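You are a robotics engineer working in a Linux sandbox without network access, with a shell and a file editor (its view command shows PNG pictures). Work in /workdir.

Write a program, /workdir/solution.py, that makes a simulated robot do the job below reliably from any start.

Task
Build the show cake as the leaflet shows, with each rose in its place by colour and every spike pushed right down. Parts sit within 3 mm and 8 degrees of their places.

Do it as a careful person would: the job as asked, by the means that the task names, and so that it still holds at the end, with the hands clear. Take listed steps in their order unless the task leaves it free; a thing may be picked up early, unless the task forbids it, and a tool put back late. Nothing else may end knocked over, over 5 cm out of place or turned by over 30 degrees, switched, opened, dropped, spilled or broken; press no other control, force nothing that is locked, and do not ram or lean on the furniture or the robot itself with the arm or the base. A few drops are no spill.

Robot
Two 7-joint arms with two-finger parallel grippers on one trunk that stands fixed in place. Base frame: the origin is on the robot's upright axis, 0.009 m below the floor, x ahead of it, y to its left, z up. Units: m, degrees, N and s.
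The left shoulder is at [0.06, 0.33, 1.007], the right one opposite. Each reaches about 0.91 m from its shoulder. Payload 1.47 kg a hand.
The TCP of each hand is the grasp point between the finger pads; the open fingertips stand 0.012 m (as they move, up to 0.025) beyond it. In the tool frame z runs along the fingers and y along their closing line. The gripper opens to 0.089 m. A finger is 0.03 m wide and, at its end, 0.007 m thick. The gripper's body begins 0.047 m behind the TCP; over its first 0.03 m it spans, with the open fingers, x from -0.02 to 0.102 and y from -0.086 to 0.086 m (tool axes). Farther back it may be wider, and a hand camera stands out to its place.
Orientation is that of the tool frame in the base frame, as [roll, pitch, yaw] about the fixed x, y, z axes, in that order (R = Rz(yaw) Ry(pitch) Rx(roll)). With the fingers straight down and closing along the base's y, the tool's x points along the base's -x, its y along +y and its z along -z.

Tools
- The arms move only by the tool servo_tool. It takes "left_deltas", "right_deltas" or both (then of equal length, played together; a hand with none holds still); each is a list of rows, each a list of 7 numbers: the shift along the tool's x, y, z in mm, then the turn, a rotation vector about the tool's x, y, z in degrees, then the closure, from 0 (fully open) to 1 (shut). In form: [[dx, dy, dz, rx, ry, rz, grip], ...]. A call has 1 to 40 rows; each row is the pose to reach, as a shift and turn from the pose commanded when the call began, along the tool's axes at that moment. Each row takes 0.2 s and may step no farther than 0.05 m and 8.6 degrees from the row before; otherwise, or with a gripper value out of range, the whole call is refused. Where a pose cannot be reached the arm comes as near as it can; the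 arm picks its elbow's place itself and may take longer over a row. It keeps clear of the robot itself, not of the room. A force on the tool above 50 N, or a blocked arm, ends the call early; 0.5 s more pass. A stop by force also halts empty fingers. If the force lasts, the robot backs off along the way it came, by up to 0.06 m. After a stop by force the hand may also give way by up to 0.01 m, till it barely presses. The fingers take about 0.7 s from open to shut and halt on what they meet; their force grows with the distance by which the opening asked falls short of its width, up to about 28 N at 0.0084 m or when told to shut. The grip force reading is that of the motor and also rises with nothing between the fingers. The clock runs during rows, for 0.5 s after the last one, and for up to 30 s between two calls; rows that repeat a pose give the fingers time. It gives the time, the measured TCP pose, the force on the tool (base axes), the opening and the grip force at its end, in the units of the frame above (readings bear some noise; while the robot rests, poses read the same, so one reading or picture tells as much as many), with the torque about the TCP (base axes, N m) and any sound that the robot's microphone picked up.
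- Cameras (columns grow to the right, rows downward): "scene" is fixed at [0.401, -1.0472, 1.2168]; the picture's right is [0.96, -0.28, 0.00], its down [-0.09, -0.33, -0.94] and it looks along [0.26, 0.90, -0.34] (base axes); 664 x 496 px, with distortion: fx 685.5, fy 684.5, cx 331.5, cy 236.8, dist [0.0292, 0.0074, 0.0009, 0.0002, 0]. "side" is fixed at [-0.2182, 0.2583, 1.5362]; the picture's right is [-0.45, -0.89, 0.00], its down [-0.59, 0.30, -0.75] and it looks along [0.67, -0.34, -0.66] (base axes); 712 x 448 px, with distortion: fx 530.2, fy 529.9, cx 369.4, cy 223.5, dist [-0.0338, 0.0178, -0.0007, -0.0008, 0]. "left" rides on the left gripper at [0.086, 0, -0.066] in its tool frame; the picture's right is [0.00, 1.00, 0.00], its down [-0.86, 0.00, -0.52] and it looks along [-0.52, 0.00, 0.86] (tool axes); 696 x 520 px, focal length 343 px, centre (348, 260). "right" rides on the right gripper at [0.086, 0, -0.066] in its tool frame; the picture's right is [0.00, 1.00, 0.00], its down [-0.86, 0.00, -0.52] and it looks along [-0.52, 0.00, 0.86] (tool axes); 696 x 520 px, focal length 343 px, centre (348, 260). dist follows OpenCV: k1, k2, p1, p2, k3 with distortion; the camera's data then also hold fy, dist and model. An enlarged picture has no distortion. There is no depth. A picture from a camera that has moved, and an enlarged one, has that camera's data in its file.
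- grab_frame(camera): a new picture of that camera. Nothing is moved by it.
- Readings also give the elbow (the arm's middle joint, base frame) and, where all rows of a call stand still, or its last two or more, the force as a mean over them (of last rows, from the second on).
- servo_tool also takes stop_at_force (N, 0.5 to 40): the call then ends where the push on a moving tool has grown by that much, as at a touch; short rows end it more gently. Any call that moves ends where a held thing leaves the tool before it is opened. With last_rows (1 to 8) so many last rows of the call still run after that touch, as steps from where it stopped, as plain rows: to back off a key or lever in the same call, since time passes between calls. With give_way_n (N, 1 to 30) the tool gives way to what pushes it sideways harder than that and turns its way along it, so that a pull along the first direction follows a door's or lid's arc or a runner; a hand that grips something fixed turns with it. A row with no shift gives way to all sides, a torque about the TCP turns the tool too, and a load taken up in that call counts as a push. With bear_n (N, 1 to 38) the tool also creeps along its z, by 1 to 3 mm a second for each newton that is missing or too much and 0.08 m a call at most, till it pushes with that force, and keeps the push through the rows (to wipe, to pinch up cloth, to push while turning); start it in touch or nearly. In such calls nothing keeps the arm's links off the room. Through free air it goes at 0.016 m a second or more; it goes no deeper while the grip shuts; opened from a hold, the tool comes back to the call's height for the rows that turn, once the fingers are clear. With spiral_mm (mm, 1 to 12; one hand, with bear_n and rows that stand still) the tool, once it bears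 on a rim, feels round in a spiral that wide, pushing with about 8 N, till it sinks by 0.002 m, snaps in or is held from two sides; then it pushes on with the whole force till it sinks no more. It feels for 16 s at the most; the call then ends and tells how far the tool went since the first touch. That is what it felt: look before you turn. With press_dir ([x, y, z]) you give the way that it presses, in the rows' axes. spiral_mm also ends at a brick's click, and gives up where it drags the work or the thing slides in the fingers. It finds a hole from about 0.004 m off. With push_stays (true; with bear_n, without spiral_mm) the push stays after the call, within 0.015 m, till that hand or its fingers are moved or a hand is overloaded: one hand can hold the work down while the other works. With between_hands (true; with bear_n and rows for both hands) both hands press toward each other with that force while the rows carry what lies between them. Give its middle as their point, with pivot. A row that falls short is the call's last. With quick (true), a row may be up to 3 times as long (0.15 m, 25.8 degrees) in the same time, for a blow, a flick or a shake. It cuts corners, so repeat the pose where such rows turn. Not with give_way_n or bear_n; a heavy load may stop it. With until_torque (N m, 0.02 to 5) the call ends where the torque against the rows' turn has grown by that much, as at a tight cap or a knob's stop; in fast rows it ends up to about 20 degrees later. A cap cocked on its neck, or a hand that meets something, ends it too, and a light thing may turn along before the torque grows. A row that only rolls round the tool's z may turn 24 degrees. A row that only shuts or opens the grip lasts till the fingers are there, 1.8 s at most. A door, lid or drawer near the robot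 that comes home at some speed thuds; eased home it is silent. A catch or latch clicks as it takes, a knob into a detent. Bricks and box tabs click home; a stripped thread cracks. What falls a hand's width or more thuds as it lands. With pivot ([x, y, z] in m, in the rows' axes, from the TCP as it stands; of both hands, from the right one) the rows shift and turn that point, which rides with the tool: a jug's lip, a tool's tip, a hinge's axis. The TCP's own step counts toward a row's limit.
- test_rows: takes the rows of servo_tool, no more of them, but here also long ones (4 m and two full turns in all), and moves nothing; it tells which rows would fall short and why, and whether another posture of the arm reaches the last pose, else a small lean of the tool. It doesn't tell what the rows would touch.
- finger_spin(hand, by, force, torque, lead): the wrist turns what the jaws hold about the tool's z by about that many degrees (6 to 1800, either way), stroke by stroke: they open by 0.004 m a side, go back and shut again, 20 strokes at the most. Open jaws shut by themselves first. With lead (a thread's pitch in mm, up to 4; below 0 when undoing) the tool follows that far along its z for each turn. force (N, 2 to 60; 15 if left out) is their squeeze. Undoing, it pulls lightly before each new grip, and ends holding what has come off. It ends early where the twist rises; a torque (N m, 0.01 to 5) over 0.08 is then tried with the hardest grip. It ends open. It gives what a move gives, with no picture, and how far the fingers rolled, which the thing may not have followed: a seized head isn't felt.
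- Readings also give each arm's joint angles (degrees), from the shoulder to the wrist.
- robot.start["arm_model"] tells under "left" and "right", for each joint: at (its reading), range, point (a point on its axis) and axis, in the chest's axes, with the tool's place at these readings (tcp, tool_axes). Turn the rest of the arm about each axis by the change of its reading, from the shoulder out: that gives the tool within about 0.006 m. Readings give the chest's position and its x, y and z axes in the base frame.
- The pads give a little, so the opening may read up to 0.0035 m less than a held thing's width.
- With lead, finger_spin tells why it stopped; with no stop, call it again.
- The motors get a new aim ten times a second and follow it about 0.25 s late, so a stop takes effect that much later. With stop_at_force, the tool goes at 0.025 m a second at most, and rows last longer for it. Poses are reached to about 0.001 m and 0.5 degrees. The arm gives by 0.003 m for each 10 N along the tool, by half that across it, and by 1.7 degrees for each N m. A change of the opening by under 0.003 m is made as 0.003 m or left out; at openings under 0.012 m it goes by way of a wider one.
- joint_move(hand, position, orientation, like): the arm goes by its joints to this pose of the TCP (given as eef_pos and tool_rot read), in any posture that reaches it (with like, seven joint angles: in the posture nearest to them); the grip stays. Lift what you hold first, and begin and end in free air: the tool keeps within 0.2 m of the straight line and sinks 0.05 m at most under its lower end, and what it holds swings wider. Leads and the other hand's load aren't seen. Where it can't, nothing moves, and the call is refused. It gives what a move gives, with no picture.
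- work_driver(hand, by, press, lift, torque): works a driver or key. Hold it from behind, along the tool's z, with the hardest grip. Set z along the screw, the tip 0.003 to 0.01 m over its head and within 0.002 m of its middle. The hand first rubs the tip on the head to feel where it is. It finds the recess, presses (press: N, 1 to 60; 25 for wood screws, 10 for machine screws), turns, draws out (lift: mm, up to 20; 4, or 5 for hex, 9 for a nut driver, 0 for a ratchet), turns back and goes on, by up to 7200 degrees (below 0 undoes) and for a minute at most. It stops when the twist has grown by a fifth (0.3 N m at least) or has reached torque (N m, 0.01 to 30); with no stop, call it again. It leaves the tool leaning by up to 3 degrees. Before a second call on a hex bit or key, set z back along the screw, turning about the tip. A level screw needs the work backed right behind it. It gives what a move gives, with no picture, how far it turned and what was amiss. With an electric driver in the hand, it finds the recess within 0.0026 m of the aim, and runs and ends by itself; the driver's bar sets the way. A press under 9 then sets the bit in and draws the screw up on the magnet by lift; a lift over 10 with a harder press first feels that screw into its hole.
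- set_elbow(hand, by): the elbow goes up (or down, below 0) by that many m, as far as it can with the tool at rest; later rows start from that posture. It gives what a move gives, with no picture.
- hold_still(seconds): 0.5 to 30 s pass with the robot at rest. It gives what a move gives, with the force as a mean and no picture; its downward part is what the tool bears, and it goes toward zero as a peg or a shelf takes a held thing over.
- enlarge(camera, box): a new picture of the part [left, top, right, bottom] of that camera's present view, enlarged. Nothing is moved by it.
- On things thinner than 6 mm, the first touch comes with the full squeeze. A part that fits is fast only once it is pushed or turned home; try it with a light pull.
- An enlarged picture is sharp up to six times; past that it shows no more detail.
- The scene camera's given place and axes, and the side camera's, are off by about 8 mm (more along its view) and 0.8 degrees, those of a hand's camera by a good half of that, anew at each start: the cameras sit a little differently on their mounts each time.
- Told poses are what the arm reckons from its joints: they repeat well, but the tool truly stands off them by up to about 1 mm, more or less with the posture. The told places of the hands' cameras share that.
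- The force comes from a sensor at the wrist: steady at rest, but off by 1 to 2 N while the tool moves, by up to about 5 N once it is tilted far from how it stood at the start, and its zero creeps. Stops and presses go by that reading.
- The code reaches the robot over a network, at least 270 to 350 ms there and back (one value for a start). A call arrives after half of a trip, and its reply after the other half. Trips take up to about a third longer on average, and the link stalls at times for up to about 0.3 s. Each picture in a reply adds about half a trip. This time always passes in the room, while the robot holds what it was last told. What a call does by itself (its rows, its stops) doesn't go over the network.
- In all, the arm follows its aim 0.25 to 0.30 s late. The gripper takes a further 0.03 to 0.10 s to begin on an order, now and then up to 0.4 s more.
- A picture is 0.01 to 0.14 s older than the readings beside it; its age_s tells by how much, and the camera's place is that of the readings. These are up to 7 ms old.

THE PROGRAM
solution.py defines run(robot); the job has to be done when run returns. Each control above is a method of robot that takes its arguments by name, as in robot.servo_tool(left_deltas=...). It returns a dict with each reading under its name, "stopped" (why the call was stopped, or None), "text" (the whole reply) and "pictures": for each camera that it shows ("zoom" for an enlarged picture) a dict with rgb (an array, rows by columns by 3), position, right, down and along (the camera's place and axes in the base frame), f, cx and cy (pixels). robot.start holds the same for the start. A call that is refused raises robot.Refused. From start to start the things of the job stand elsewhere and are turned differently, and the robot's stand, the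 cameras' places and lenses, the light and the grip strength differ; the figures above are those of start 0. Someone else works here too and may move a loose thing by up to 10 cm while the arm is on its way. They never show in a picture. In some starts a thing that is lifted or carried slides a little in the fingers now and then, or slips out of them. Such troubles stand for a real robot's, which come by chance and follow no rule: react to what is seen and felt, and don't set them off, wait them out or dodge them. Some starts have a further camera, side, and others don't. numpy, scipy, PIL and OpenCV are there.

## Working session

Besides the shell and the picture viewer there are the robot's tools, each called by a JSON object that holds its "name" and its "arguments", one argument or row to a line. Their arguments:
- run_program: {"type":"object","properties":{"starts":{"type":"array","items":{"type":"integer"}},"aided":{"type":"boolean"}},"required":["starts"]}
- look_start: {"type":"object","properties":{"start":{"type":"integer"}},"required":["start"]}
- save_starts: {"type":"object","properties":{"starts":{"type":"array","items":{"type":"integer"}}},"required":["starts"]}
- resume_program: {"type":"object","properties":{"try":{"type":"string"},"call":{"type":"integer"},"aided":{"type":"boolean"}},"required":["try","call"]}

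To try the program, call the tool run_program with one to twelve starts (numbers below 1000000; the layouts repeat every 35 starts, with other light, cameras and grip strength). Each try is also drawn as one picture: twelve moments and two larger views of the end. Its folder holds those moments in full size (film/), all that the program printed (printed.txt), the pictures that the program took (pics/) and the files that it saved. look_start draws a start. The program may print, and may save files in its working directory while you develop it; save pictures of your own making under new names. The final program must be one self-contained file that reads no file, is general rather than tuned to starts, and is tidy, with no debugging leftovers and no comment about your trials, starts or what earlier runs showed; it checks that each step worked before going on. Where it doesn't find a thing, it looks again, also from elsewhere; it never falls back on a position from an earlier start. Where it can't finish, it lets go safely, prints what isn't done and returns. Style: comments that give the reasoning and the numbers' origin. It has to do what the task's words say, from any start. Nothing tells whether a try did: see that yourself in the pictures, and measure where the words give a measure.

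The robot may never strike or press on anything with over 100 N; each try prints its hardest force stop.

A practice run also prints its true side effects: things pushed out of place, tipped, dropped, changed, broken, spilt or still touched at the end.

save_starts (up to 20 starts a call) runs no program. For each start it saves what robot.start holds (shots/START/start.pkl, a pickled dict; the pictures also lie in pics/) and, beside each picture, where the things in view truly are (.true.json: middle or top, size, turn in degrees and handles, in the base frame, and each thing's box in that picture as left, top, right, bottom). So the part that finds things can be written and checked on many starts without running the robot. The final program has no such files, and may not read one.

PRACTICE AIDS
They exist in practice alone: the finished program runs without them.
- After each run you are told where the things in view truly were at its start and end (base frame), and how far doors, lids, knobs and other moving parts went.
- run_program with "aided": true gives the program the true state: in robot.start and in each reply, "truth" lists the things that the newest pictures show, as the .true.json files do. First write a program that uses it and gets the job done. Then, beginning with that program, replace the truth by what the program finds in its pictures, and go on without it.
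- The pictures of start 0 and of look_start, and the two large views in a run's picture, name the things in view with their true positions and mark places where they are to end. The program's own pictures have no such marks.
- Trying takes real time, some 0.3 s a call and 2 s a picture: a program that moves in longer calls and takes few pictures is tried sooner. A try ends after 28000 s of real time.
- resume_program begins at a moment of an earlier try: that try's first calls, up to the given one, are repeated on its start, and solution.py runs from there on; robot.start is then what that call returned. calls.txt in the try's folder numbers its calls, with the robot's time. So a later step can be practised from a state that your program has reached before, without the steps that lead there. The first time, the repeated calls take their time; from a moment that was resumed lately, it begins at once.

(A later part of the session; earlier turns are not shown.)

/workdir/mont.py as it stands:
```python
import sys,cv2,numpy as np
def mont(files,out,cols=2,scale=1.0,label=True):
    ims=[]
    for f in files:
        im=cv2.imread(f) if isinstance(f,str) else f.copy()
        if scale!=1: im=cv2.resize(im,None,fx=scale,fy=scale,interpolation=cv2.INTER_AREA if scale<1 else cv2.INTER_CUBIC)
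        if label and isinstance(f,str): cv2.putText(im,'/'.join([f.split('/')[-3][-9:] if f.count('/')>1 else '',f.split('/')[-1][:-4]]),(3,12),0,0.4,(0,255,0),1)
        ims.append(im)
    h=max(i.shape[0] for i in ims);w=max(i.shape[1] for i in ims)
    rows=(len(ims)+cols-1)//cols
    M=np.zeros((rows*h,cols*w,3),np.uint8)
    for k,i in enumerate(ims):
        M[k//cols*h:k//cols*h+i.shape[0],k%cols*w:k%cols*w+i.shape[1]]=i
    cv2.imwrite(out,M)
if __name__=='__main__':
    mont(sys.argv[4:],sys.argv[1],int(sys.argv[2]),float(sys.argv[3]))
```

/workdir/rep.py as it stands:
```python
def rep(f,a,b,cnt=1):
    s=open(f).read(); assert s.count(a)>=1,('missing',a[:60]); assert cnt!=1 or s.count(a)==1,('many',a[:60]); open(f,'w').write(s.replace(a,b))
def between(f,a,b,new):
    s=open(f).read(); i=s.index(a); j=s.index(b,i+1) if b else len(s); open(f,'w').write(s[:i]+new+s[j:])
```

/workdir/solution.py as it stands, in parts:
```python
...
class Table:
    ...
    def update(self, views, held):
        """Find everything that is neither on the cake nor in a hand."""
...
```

```bash
cd /workdir; for s in 9 17 19; do echo == $s; grep -m1 -B14 SETBACK runs/010_start$s/log.txt | cut -c1-150; grep leaflet runs/010_start$s/log.txt; done; echo == 0;  grep -v '^   spot\|^   redness\|^      #\|^found' runs/010_start0/log.txt | sed -n '/plan pillar 3/,$p' | cut -c1-150 | uniq
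```

```text
== 9
      #279 t515/445 r joint [0.437 -0.547 1.151] lean9 w38.0 [-0.4 -0.3 -0.2] 
      #280 t518/447 r joint [0.473 -0.019 0.979] lean43 w38.0 [-0.8 -0.4 0.0] 
   anchor right [0.1 0.9 0.3] 0.88 31
held @281 pillar l:0.66/172 r:0.46/143 [-0.1 -0.1 -0.3] 0.99
      #282 t520/449 l servo [0.630 -0.024 0.925] lean0 w22.4 [0.1 0.2 0.3] 
      #283 t521/450 l servo [0.631 -0.024 0.922] lean0 w22.4 [0.1 0.3 0.2] 
   above [0.2 0.4 2.2]
      #284 t528/458 l servo [0.631 -0.025 0.892] lean1 w22.4 [0.4 0.5 1.9] 
   depth 27.25 of 28.17 [0.2 -0.6] [0.4 0.5 1.9]
      #285 t530/460 l servo [0.631 -0.025 0.891] lean1 w30.8 [0.2 0.5 0.2] 
      #286 t533/461 l servo [0.631 -0.024 0.939] lean1 w30.8 [0.0 0.5 0.0] 
   anchor left [0.6 0.4 0.2] 0.94 135
   anchor right [0.2 0.6 0.6] 0.87 31
check @288 pillar l:0.82/142 r:0.60/180 [0.5 -0.5 0.6] 0.39 -0.00
SETBACK the right arm finds no clear way
leaflet [0.799 0.056 0.733] 278 187.46 585.97 31.49
== 17
      #184 t352/329 l joint [0.178 -0.071 1.063] lean75 w88.7 [1.0 -0.2 -1.2] 
      #185 t355/330 l joint [0.438 0.547 1.151] lean9 w88.7 [1.0 -0.1 -0.5] 
      #186 t356/331 r joint [0.403 -0.232 0.901] lean32 w37.6 [0.0 0.5 -0.2] 
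      #187 t358/332 r joint [0.354 -0.465 0.901] lean38 w37.6 [0.5 0.7 -0.2] 
      #188 t360/333 r joint [0.354 -0.465 0.841] lean38 w37.6 [0.3 0.4 -0.5] 
      #190 t362/334 r joint [0.354 -0.465 0.872] lean38 w37.6 [0.5 0.9 -0.5] 
      #191 t365/336 r joint [0.375 -0.408 0.871] lean32 w37.6 [0.0 0.7 -0.3] 
      #192 t366/337 r joint [0.375 -0.408 0.850] lean32 w37.6 [0.4 0.7 -0.2] 
inspect @193 red rose r:0.85/147 r:0.83/154 [-0.3 0.5 1.8] 62.61 62.19
   redness 0.70
plan rose 2 (red rose) left [0.317 -0.403 0.731] tilt62 cost 1.41 beta0 lean62 open 41.19
      #194 t371/342 r joint [0.375 -0.408 0.867] lean32 w37.6 [0.3 0.6 -0.2] 
      #195 t373/343 r joint [0.438 -0.547 1.150] lean10 w37.6 [0.4 0.5 0.1] 
      #196 t376/344 l servo [0.437 0.547 1.151] lean9 w41.6 [0.3 0.3 -0.6] 
SETBACK the left arm finds no clear way
leaflet [0.740 -0.226 0.721] 243 102.51 501.86 30.65
== 19
   anchor left [-0.6 0.8 -0.7] 0.92 54
held @253 red rose l:0.61/6 l:0.75/97 [-0.2 -0.2 0.5] 5.32
      #254 t509/460 r servo [0.370 -0.109 0.848] lean65 w27.7 [0.7 0.1 -1.2] 
      #255 t510/461 r servo [0.371 -0.110 0.846] lean65 w27.7 [0.4 0.1 -1.0] 
   above [1.2 -0.0 2.7]
      #256 t514/465 r servo [0.370 -0.110 0.832] lean65 w27.7 [0.5 0.1 -1.2] 
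   depth 11.33 of 11.34 [-0.6 0.2] [0.5 0.1 -1.2]
      #257 t516/467 r servo [0.370 -0.110 0.832] lean65 w35.5 [0.5 -0.1 -1.1] 
      #258 t519/468 r servo [0.369 -0.110 0.874] lean65 w35.5 [0.4 0.0 -1.1] 
   anchor left [-0.6 0.8 -0.7] 0.88 46
      #260 t524/474 l joint [0.246 -0.065 0.890] lean63 w88.9 [0.200 -0.600 0.800] 
      #261 t527/476 l joint [0.266 -0.064 0.915] lean54 w88.9 [0.200 -0.700 0.900] 
   anchor left [0.6 0.0 0.4] 0.92 54
check @262 red rose l:0.71/109 l:0.74/106 [-0.5 0.7 -0.3] 0.03 0.00
SETBACK the left arm finds no clear way
leaflet [0.661 -0.058 0.723] 345 209.72 590.51 49.21
leaflet [0.661 -0.058 0.723] 357 210.25 590.33 49.92
== 0
plan pillar 3 left [0.597 0.357 0.794] tilt0 cost 0.00 beta0 lean0 open 32.67
last @313 pillar l:0.82/133 [-0.0 0.4 -0.0]
   anchor left [0.2 -0.0 0.0] 0.90 37
   anchor right [0.1 -0.0 -0.2] 0.87 29
held @324 pillar l:0.69/174 r:0.36/185 [-0.0 0.1 -0.3] 0.31
   above [0.1 0.1 2.3]
   depth 26.76 of 27.20 [0.1 0.0] [0.7 -0.1 0.1]
   anchor left [-0.1 -0.1 0.1] 0.68 482
   anchor right [0.2 0.1 0.4] 0.58 361
check @331 pillar l:0.77/133 r:0.51/174 [-0.3 0.3 1.4] 1.71 0.01
SETBACK pillar 3 stands 1.4 mm proud
inspect @336 pillar l:0.86/162 l:0.72/141 [-0.3 -0.5 -1.1] 1.71 0.49
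plan pillar 3 left [0.496 0.040 0.849] tilt0 cost 0.00 beta0 lean0 open 32.67
last @339 pillar l:0.73/133 [-0.1 -0.1 -0.0]
   anchor left [0.4 0.1 -0.2] 0.85 33
   anchor right [0.5 0.2 -0.2] 0.78 28
held @350 pillar l:0.60/161 r:0.71/134 [0.9 0.1 -0.7] 1.07
   above [1.0 0.2 2.8]
   depth 26.90 of 27.20 [-0.4 -0.4] [0.8 -0.2 1.4]
   anchor left [0.1 0.2 -0.1] 0.64 466
   anchor right [0.4 0.2 0.1] 0.66 460
check @357 pillar l:0.70/133 r:0.60/175 [-0.3 -0.1 -0.1] 0.91 -0.00
inspect @364 small tier l:0.66/442 l:0.70/442 [-0.4 -0.5 -4.0] 0.11 0.67
plan the small tier left [0.414 0.264 0.785] tilt0 cost 0.10 beta0 lean0 open 29.34
last @368 small tier l:0.74/447 [-0.9 -1.0 0.0]
   anchor left [0.3 -0.2 0.2] 0.76 22
   anchor right [0.2 0.1 0.0] 0.64 200
held @378 small tier l:0.72/375 r:0.50/333 [-0.6 -1.0 -0.4] 0.64
   above [0.2 0.3 3.8]
   depth 9.88 of 10.07 [-0.4 -0.2] [0.4 0.3 -0.9]
   anchor left [0.0 0.1 0.0] 0.71 17
   anchor right [0.4 0.0 -0.3] 0.62 237
check @385 small tier l:0.72/448 r:0.55/424 [-0.0 0.8 -1.2] 1.05 0.31
inspect @394 heart l:0.91/159 l:0.91/181 [-0.3 -0.2 -1.2] 1.59 0.54
plan the heart left [0.563 0.394 0.789] tilt0 cost 0.00 beta0 lean0 open 15.03
last @398 heart l:0.93/148 [-0.1 -0.1 0.0]
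   anchor left [-0.7 -0.3 0.1] 0.81 164
   anchor right [-0.3 0.0 0.4] 0.80 135
held @408 heart l:0.80/64 r:0.95/128 [-1.1 2.9 0.4] 6.70
   anchor left [-0.8 -0.1 -0.0] 0.83 174
   anchor right [-0.5 0.0 0.6] 0.79 138
held @414 heart l:0.93/68 r:0.96/141 [0.5 -2.7 -0.2] 6.12
   above [0.0 -0.1 3.2]
   depth 21.58 of 23.17 [0.2 -0.6] [0.500 0.100 0.800]
   anchor right [-0.4 0.1 0.8] 0.81 146
   anchor right [-0.0 -0.3 -0.1] 0.83 149
check @424 heart r:0.94/209 r:0.93/191 [0.2 -0.1 0.6] 0.18 0.29
inspect @429 candle r:0.88/134 r:0.80/134 [0.2 0.5 -1.1] 1.03 0.34
plan candle 2 right [0.674 -0.225 0.797] tilt0 cost 0.18 beta0 lean0 open 19.26
last @433 candle r:0.88/112 [-0.2 -0.4 -0.0]
   anchor right [-1.1 -0.1 0.7] 0.67 69
   anchor left [-0.6 -0.4 0.3] 0.88 139
held @443 candle r:0.78/82 l:0.89/91 [-1.7 -0.6 0.8] 1.45
   above [-0.2 -0.2 1.9]
   depth 15.32 of 16.62 [0.2 0.1] [0.0 0.2 2.7]
   anchor left [-0.5 0.0 -0.5] 0.83 151
   anchor left [-0.5 0.6 0.2] 0.80 136
check @454 candle l:0.81/70 l:0.86/98 [-0.1 0.6 -0.6] 2.10 -0.02
inspect @461 candle r:0.71/114 r:0.83/136 [0.5 0.3 -1.7] 2.15 0.08
plan candle 1 right [0.689 -0.273 0.796] tilt0 cost 0.03 beta0 lean0 open 19.26
last @465 candle r:0.91/112 [-0.0 -0.1 0.0]
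   anchor right [-0.0 0.9 0.5] 0.89 55
   anchor left [0.0 0.2 0.1] 0.87 149
held @475 candle r:0.82/45 l:0.36/95 [-1.0 1.3 0.7] 2.32
   above [-0.0 -0.3 2.1]
   depth 11.47 of 16.62 [-0.3 -0.4] [-0.5 0.0 -0.8]
   anchor left [-0.1 -0.4 -0.2] 0.85 150
   anchor left [-0.4 0.1 0.7] 0.83 127
check @484 candle l:0.79/150 l:0.78/66 [0.1 -0.4 3.4] 2.45 -0.02
SETBACK candle 1 stands 3.4 mm proud
inspect @489 candle r:0.85/120 r:0.86/135 [-0.2 0.5 -0.1] 2.45 1.91
plan candle 1 left [0.562 -0.026 0.982] tilt0 cost 0.03 beta0 lean0 open 19.26
last @494 candle l:0.68/57 [-0.6 0.8 -0.0]
   anchor left [-0.2 7.6 -4.4] 0.49 100
lost @501 candle l:0.24/211
   anchor right [2.1 -4.8 -13.8] 0.38 106
lost @503 candle r:0.32/288
   anchor right [-1.7 -3.9 -14.6] 0.38 145
lost @505 candle r:0.31/252
SETBACK the left arm finds no clear way
```

```bash
cd /workdir && sed -n '/plan candle 1 right/,/lost @501/p' runs/010_start0/log.txt | grep '#' | cut -c1-130; python3 mont.py v/a.jpg 4 0.48 runs/010_start0/o475_held{0,1}.jpg runs/010_start0/o484_check{0,1}.jpg runs/010_start0/o408_held{0,1}.jpg runs/010_start0/o414_held1.jpg runs/010_start0/o503_lost0.jpg
```

```text
      #462 t859/758 r servo [0.686 -0.335 0.930] lean31 w19.2 [-0.4 -0.1 0.6] 
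      #463 t861/759 r joint [0.688 -0.273 0.881] lean0 w19.2 [-0.4 0.1 0.2] 
      #464 t862/760 r joint [0.689 -0.273 0.867] lean0 w19.2 [-0.4 0.0 0.9] 
      #466 t864/762 r servo [0.689 -0.273 0.857] lean0 w19.2 [-0.4 0.2 0.3] 
      #467 t867/763 r servo [0.688 -0.274 0.825] lean0 w19.2 [-0.3 0.4 0.7] 
      #468 t869/765 r servo [0.688 -0.274 0.825] lean0 w8.4 [-0.4 0.1 0.5] 
      #469 t872/767 r servo [0.688 -0.273 0.867] lean0 w8.4 [-0.7 0.0 0.5] 
      #470 t873/769 r joint [0.688 -0.274 0.925] lean0 w8.4 [-0.8 0.2 0.4] 
      #471 t875/773 r joint [0.564 -0.029 1.049] lean0 w8.4 [-0.6 0.1 0.1] 
      #472 t878/775 r servo [0.562 -0.026 1.033] lean0 w8.4 [-0.5 -0.2 0.3] 
      #474 t882/780 l joint [0.481 0.060 1.035] lean58 w14.0 [-0.4 0.5 0.3] 
      #476 t885/783 r servo [0.563 -0.026 1.028] lean2 w8.4 [-0.1 -0.1 0.4] 
      #477 t886/784 r servo [0.563 -0.027 1.025] lean1 w8.4 [-0.6 0.5 0.3] 
      #478 t890/797 r servo [0.562 -0.027 1.011] lean2 w8.4 [-0.5 0.0 -0.8] STOP stopped in row 17 (right hand): the force on the 
      #479 t892/802 r servo [0.562 -0.026 1.012] lean2 w16.0 [-0.5 -0.1 0.5] 
      #480 t894/803 r servo [0.562 -0.026 1.053] lean2 w16.0 [-0.2 0.1 0.1] 
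      #481 t896/805 l joint [0.470 0.062 1.079] lean68 w14.0 [-0.5 0.0 0.8] 
      #483 t900/808 l joint [0.566 0.104 1.074] lean68 w14.0 [-0.1 -0.9 1.0] 
      #485 t903/811 l joint [0.436 0.548 1.152] lean10 w14.0 [0.5 0.6 0.2] 
      #486 t905/812 r joint [0.560 -0.052 1.125] lean16 w16.0 [-1.1 -0.1 0.2] 
      #488 t910/815 r joint [0.491 -0.019 1.108] lean35 w16.0 [-0.5 0.3 0.1] 
      #490 t913/819 r joint [0.436 -0.548 1.151] lean10 w16.0 [-0.4 0.1 0.1] 
      #491 t915/819 l servo [0.437 0.548 1.152] lean9 w18.8 [0.5 0.5 -0.1] 
      #492 t919/822 l joint [0.563 -0.026 1.082] lean0 w18.8 [0.1 0.4 0.4] 
      #493 t920/822 l joint [0.563 -0.026 1.052] lean0 w18.8 [0.6 0.3 0.0] 
      #495 t922/824 l servo [0.561 -0.026 1.044] lean0 w18.8 [0.6 0.3 0.4] 
      #496 t925/826 l servo [0.562 -0.025 1.010] lean0 w18.8 [0.4 0.5 0.5] 
      #497 t927/832 l servo [0.562 -0.025 1.010] lean0 w8.4 [0.7 0.6 0.4] 
      #498 t930/840 l servo [0.562 -0.025 1.053] lean0 w8.4 [0.3 0.5 -2.2] 
      #499 t931/841 l joint [0.563 -0.026 1.048] lean0 w8.4 [0.3 0.5 -1.9] 
      #500 t933/844 l servo [0.563 -0.027 1.032] lean0 w8.4 [0.3 0.4 -2.3] 
```

View /workdir/v/a.jpg

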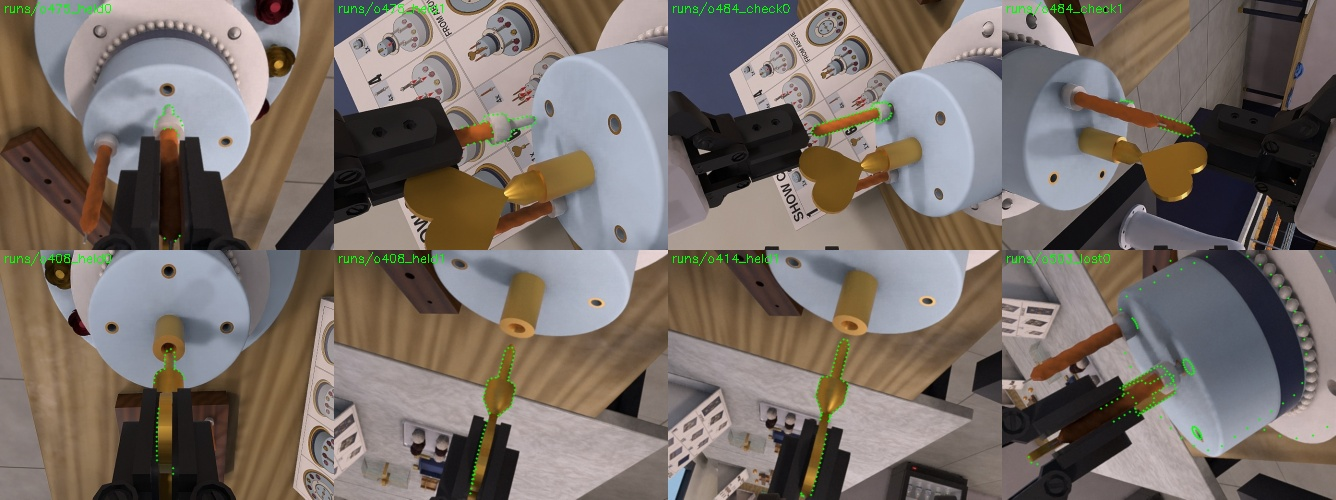

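```bash
cd /workdir && cat > exp/x1.py <<'E'
def run(robot):
    st=dict(robot.start)
    def show(r,t=''):
        st.update(r);print(t,np.round(np.array(st['right_eef_pos'])*1000,1),np.round(st['right_tool_rot'],1),st['right_ft_force'],st['right_ft_torque'],st['right_grip_width'],bool(r.get('stopped')))
    def down(mm,g,f):
        n=int(np.ceil(abs(mm)));R=Rotation.from_euler('xyz',st['right_tool_rot'],degrees=True).as_matrix();d=R.T@[0,0,-mm]
        show(robot.servo_tool(right_deltas=[[*map(float,d*(i+1)/n),0,0,0,g] for i in range(n)],stop_at_force=f),f'{mm} {f}')
    show(st);print(list(st))
    show(robot.servo_tool(right_deltas=[[0]*6+[1]]*3))
    for f in (2,4,6,9,13):
        down(15,1,f);robot.grab_frame(camera='left')
    down(-15,1,20);robot.grab_frame(camera='left')
E
cat src/a_head.py exp/x1.py > solution.py
```

```text
(no output)
```

{"name": "resume_program", "arguments": {
  "try": "010_start0",
  "call": 480
}}

```text
start 0: the program ran to its end; ended at 915 s after 13 calls; force stops 0; side effects: sc topper is still touched; picture: runs/011_start0/film.png
truly, at the start (base frame, m): large cake tier middle [0.553, 0.007, 0.783], turned -75.0 degrees; cake pillar middle [0.596, 0.357, 0.794], turned -48.0 degrees; cake pillar middle [0.63, 0.319, 0.794], turned -48.0 degrees; cake pillar middle [0.664, 0.281, 0.794], turned -48.0 degrees; cake pillar middle [0.697, 0.244, 0.794], turned -48.0 degrees; pink rose middle [0.588, -0.33, 0.773], turned -73.0 degrees; red rose middle [0.476, -0.255, 0.759], turned 54.0 degrees; yellow rose middle [0.561, -0.404, 0.759], turned 25.0 degrees; red rose middle [0.697, -0.424, 0.759], turned -135.0 degrees; pink rose middle [0.633, -0.284, 0.773], turned -153.0 degrees; small cake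 tier middle [0.414, 0.264, 0.785], turned -137.0 degrees; cake candle middle [0.674, -0.224, 0.796], turned -73.0 degrees; cake candle middle [0.689, -0.273, 0.796], turned -73.0 degrees; cake candle middle [0.704, -0.321, 0.796], turned -73.0 degrees; cake candle middle [0.718, -0.369, 0.796], turned -73.0 degrees; heart topper middle [0.563, 0.395, 0.789], turned -48.0 degrees
truly, at the end (base frame, m): large cake tier middle [0.553, 0.007, 0.783], turned -75.0 degrees; cake pillar middle [0.496, 0.041, 0.849], turned -63.0 degrees; cake pillar middle [0.52, -0.05, 0.849], turned -103.0 degrees; cake pillar middle [0.611, -0.026, 0.849], turned -54.0 degrees; cake pillar middle [0.587, 0.065, 0.849], turned -83.0 degrees; pink rose middle [0.527, -0.093, 0.827], turned -68.0 degrees; red rose middle [0.481, -0.066, 0.827], turned 99.0 degrees; yellow rose middle [0.454, -0.019, 0.827], turned 60.0 degrees; red rose middle [0.454, 0.033, 0.827], turned -111.0 degrees; pink rose middle [0.481, 0.08, 0.827], turned -78.0 degrees; small cake tier middle [0.553, 0.008, 0.934], turned -165.0 degrees; cake candle middle [0.588, 0.018, 0.978], turned 51.0 degrees; cake candle middle [0.562, -0.026, 0.982], turned -18.0 degrees; cake candle middle [0.704, -0.321, 0.796], turned -73.0 degrees; cake candle middle [0.718, -0.369, 0.796], turned -73.0 degrees; heart topper middle [0.553, 0.009, 1.011], turned -75.0 degrees
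 [ 562.3  -26.3 1053.3] [-179.7   -2.   -74.9] [-0.2, 0.1, 0.1] [-0.03, -0.01, 0.01] 0.016 False
['stopped', 'text', 'time', 'left_eef_pos', 'left_tool_rot', 'left_ft_force', 'left_ft_torque', 'left_grip_width', 'left_finger_force', 'left_joint angles', 'left_elbow', 'right_eef_pos', 'right_tool_rot', 'right_ft_force', 'right_ft_torque', 'right_grip_width', 'right_finger_force', 'right_joint angles', 'right_elbow', "right joints allow a turn about the tool's z of", 'chest position', 'chest axes', 'pictures', 'arm_model']
 [ 562.3  -26.3 1053.4] [-179.7   -2.   -74.9] [-0.5, 0.3, 0.1] [-0.05, -0.06, 0.02] 0.004 False
15 2 [ 562.4  -26.4 1053.1] [-179.7   -2.   -74.9] [-0.2, 0.1, 0.6] [-0.03, -0.02, 0.02] 0.004 True
15 4 [ 562.6  -26.5 1052.9] [-179.6   -1.8  -74.9] [-0.6, 0.0, 0.4] [-0.03, -0.07, 0.02] 0.004 True
15 6 [ 563.2  -26.5 1053.1] [-179.7   -1.9  -74.9] [-0.6, 0.2, 0.5] [-0.05, -0.08, 0.01] 0.004 True
15 9 [ 562.8  -26.4 1053. ] [-179.2   -2.   -74.9] [-0.3, -0.3, 0.6] [-0.05, -0.03, 0.02] 0.004 True
15 13 [ 562.4  -25.7 1053.1] [-179.3   -2.2  -74.8] [0.3, -0.6, 1.1] [-0.05, -0.04, 0.01] 0.004 True
-15 20 [ 562.9  -25.5 1067.5] [-179.7   -2.1  -74.8] [-0.6, -0.6, 0.3] [-0.08, -0.09, 0.02] 0.004 False
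```

```bash
cd /workdir && python3 - <<'E'
from rep import *
rep('exp/x1.py',"    show(st);print(list(st))\n","""    R=Rotation.from_euler('xyz',st['right_tool_rot'],degrees=True).as_matrix();d=R.T@[2.6,-9.7,0]
    show(robot.servo_tool(right_deltas=[[*map(float,d),0,0,0,.82]]*2))
""")
rep('exp/x1.py',"(2,4,6,9,13)","(2,3,4,6,9,13,18)")
E
cat src/a_head.py exp/x1.py > solution.py
```

```text
(no output)
```

{"name": "resume_program", "arguments": {
  "try": "010_start0",
  "call": 480
}}

```text
start 0: the program ran to its end; ended at 925 s after 18 calls; force stops 0; side effects: none; picture: runs/012_start0/film.png
truly, at the start (base frame, m): large cake tier middle [0.553, 0.007, 0.783], turned -75.0 degrees; cake pillar middle [0.596, 0.357, 0.794], turned -48.0 degrees; cake pillar middle [0.63, 0.319, 0.794], turned -48.0 degrees; cake pillar middle [0.664, 0.281, 0.794], turned -48.0 degrees; cake pillar middle [0.697, 0.244, 0.794], turned -48.0 degrees; pink rose middle [0.588, -0.33, 0.773], turned -73.0 degrees; red rose middle [0.476, -0.255, 0.759], turned 54.0 degrees; yellow rose middle [0.561, -0.404, 0.759], turned 25.0 degrees; red rose middle [0.697, -0.424, 0.759], turned -135.0 degrees; pink rose middle [0.633, -0.284, 0.773], turned -153.0 degrees; small cake tier middle [0.414, 0.264, 0.785], turned -137.0 degrees; cake candle middle [0.674, -0.224, 0.796], turned -73.0 degrees; cake candle middle [0.689, -0.273, 0.796], turned -73.0 degrees; cake candle middle [0.704, -0.321, 0.796], turned -73.0 degrees; cake candle middle [0.718, -0.369, 0.796], turned -73.0 degrees; heart topper middle [0.563, 0.395, 0.789], turned -48.0 degrees
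truly, at the end (base frame, m): large cake tier middle [0.553, 0.007, 0.783], turned -75.0 degrees; cake pillar middle [0.496, 0.04, 0.849], turned -63.0 degrees; cake pillar middle [0.52, -0.051, 0.849], turned -103.0 degrees; cake pillar middle [0.611, -0.026, 0.849], turned -54.0 degrees; cake pillar middle [0.587, 0.065, 0.849], turned -83.0 degrees; pink rose middle [0.527, -0.093, 0.827], turned -68.0 degrees; red rose middle [0.481, -0.066, 0.827], turned 99.0 degrees; yellow rose middle [0.454, -0.019, 0.827], turned 60.0 degrees; red rose middle [0.454, 0.033, 0.827], turned -111.0 degrees; pink rose middle [0.481, 0.08, 0.827], turned -78.0 degrees; small cake tier middle [0.554, 0.008, 0.934], turned -165.0 degrees; cake candle middle [0.588, 0.018, 0.978], turned 51.0 degrees; cake candle middle [0.563, -0.027, 0.978], turned -18.0 degrees; cake candle middle [0.704, -0.321, 0.796], turned -73.0 degrees; cake candle middle [0.718, -0.369, 0.796], turned -73.0 degrees; heart topper middle [0.554, 0.008, 0.997], turned -76.0 degrees
 [ 565.3  -35.4 1053.6] [-179.7   -2.   -74.9] [-0.3, 0.3, 0.2] [-0.04, -0.04, 0.02] 0.016 False
 [ 565.6  -35.6 1053.6] [-179.7   -2.   -74.9] [-0.3, 0.2, 0.4] [-0.03, -0.03, 0.02] 0.0 False
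15 2 [ 565.5  -35.7 1046.5] [-179.7   -2.   -74.9] [-0.7, -0.2, 0.7] [0.01, -0.08, 0.02] 0.0 True
15 3 [ 565.3  -35.1 1046.1] [-179.7   -2.   -74.9] [-0.7, -0.1, 0.7] [-0.02, -0.09, 0.02] 0.0 True
15 4 [ 566.2  -35.4 1042.1] [-179.7   -2.   -74.9] [-0.5, 0.0, 1.4] [0.0, -0.06, 0.02] 0.0 True
15 6 [ 565.4  -35.3 1042.2] [-179.7   -2.   -74.9] [-0.1, 0.1, 1.2] [-0.03, -0.02, 0.02] 0.0 True
15 9 [ 565.8  -35.1 1042.2] [-179.4   -2.1  -74.9] [-0.5, -0.4, 1.8] [0.04, -0.03, 0.03] 0.0 True
15 13 [ 565.7  -35.4 1042.2] [-179.4   -2.2  -74.9] [-0.5, -0.1, 1.6] [0.0, -0.02, 0.02] 0.0 True
15 18 [ 567.4  -35.9 1042.1] [-179.4   -1.8  -74.8] [-0.5, -0.2, 1.6] [0.06, -0.05, 0.02] 0.0 True
-15 20 [ 566.5  -36.3 1056. ] [-179.6   -2.2  -74.8] [-0.3, -0.2, 0.1] [0.03, -0.03, 0.02] 0.0 False
```

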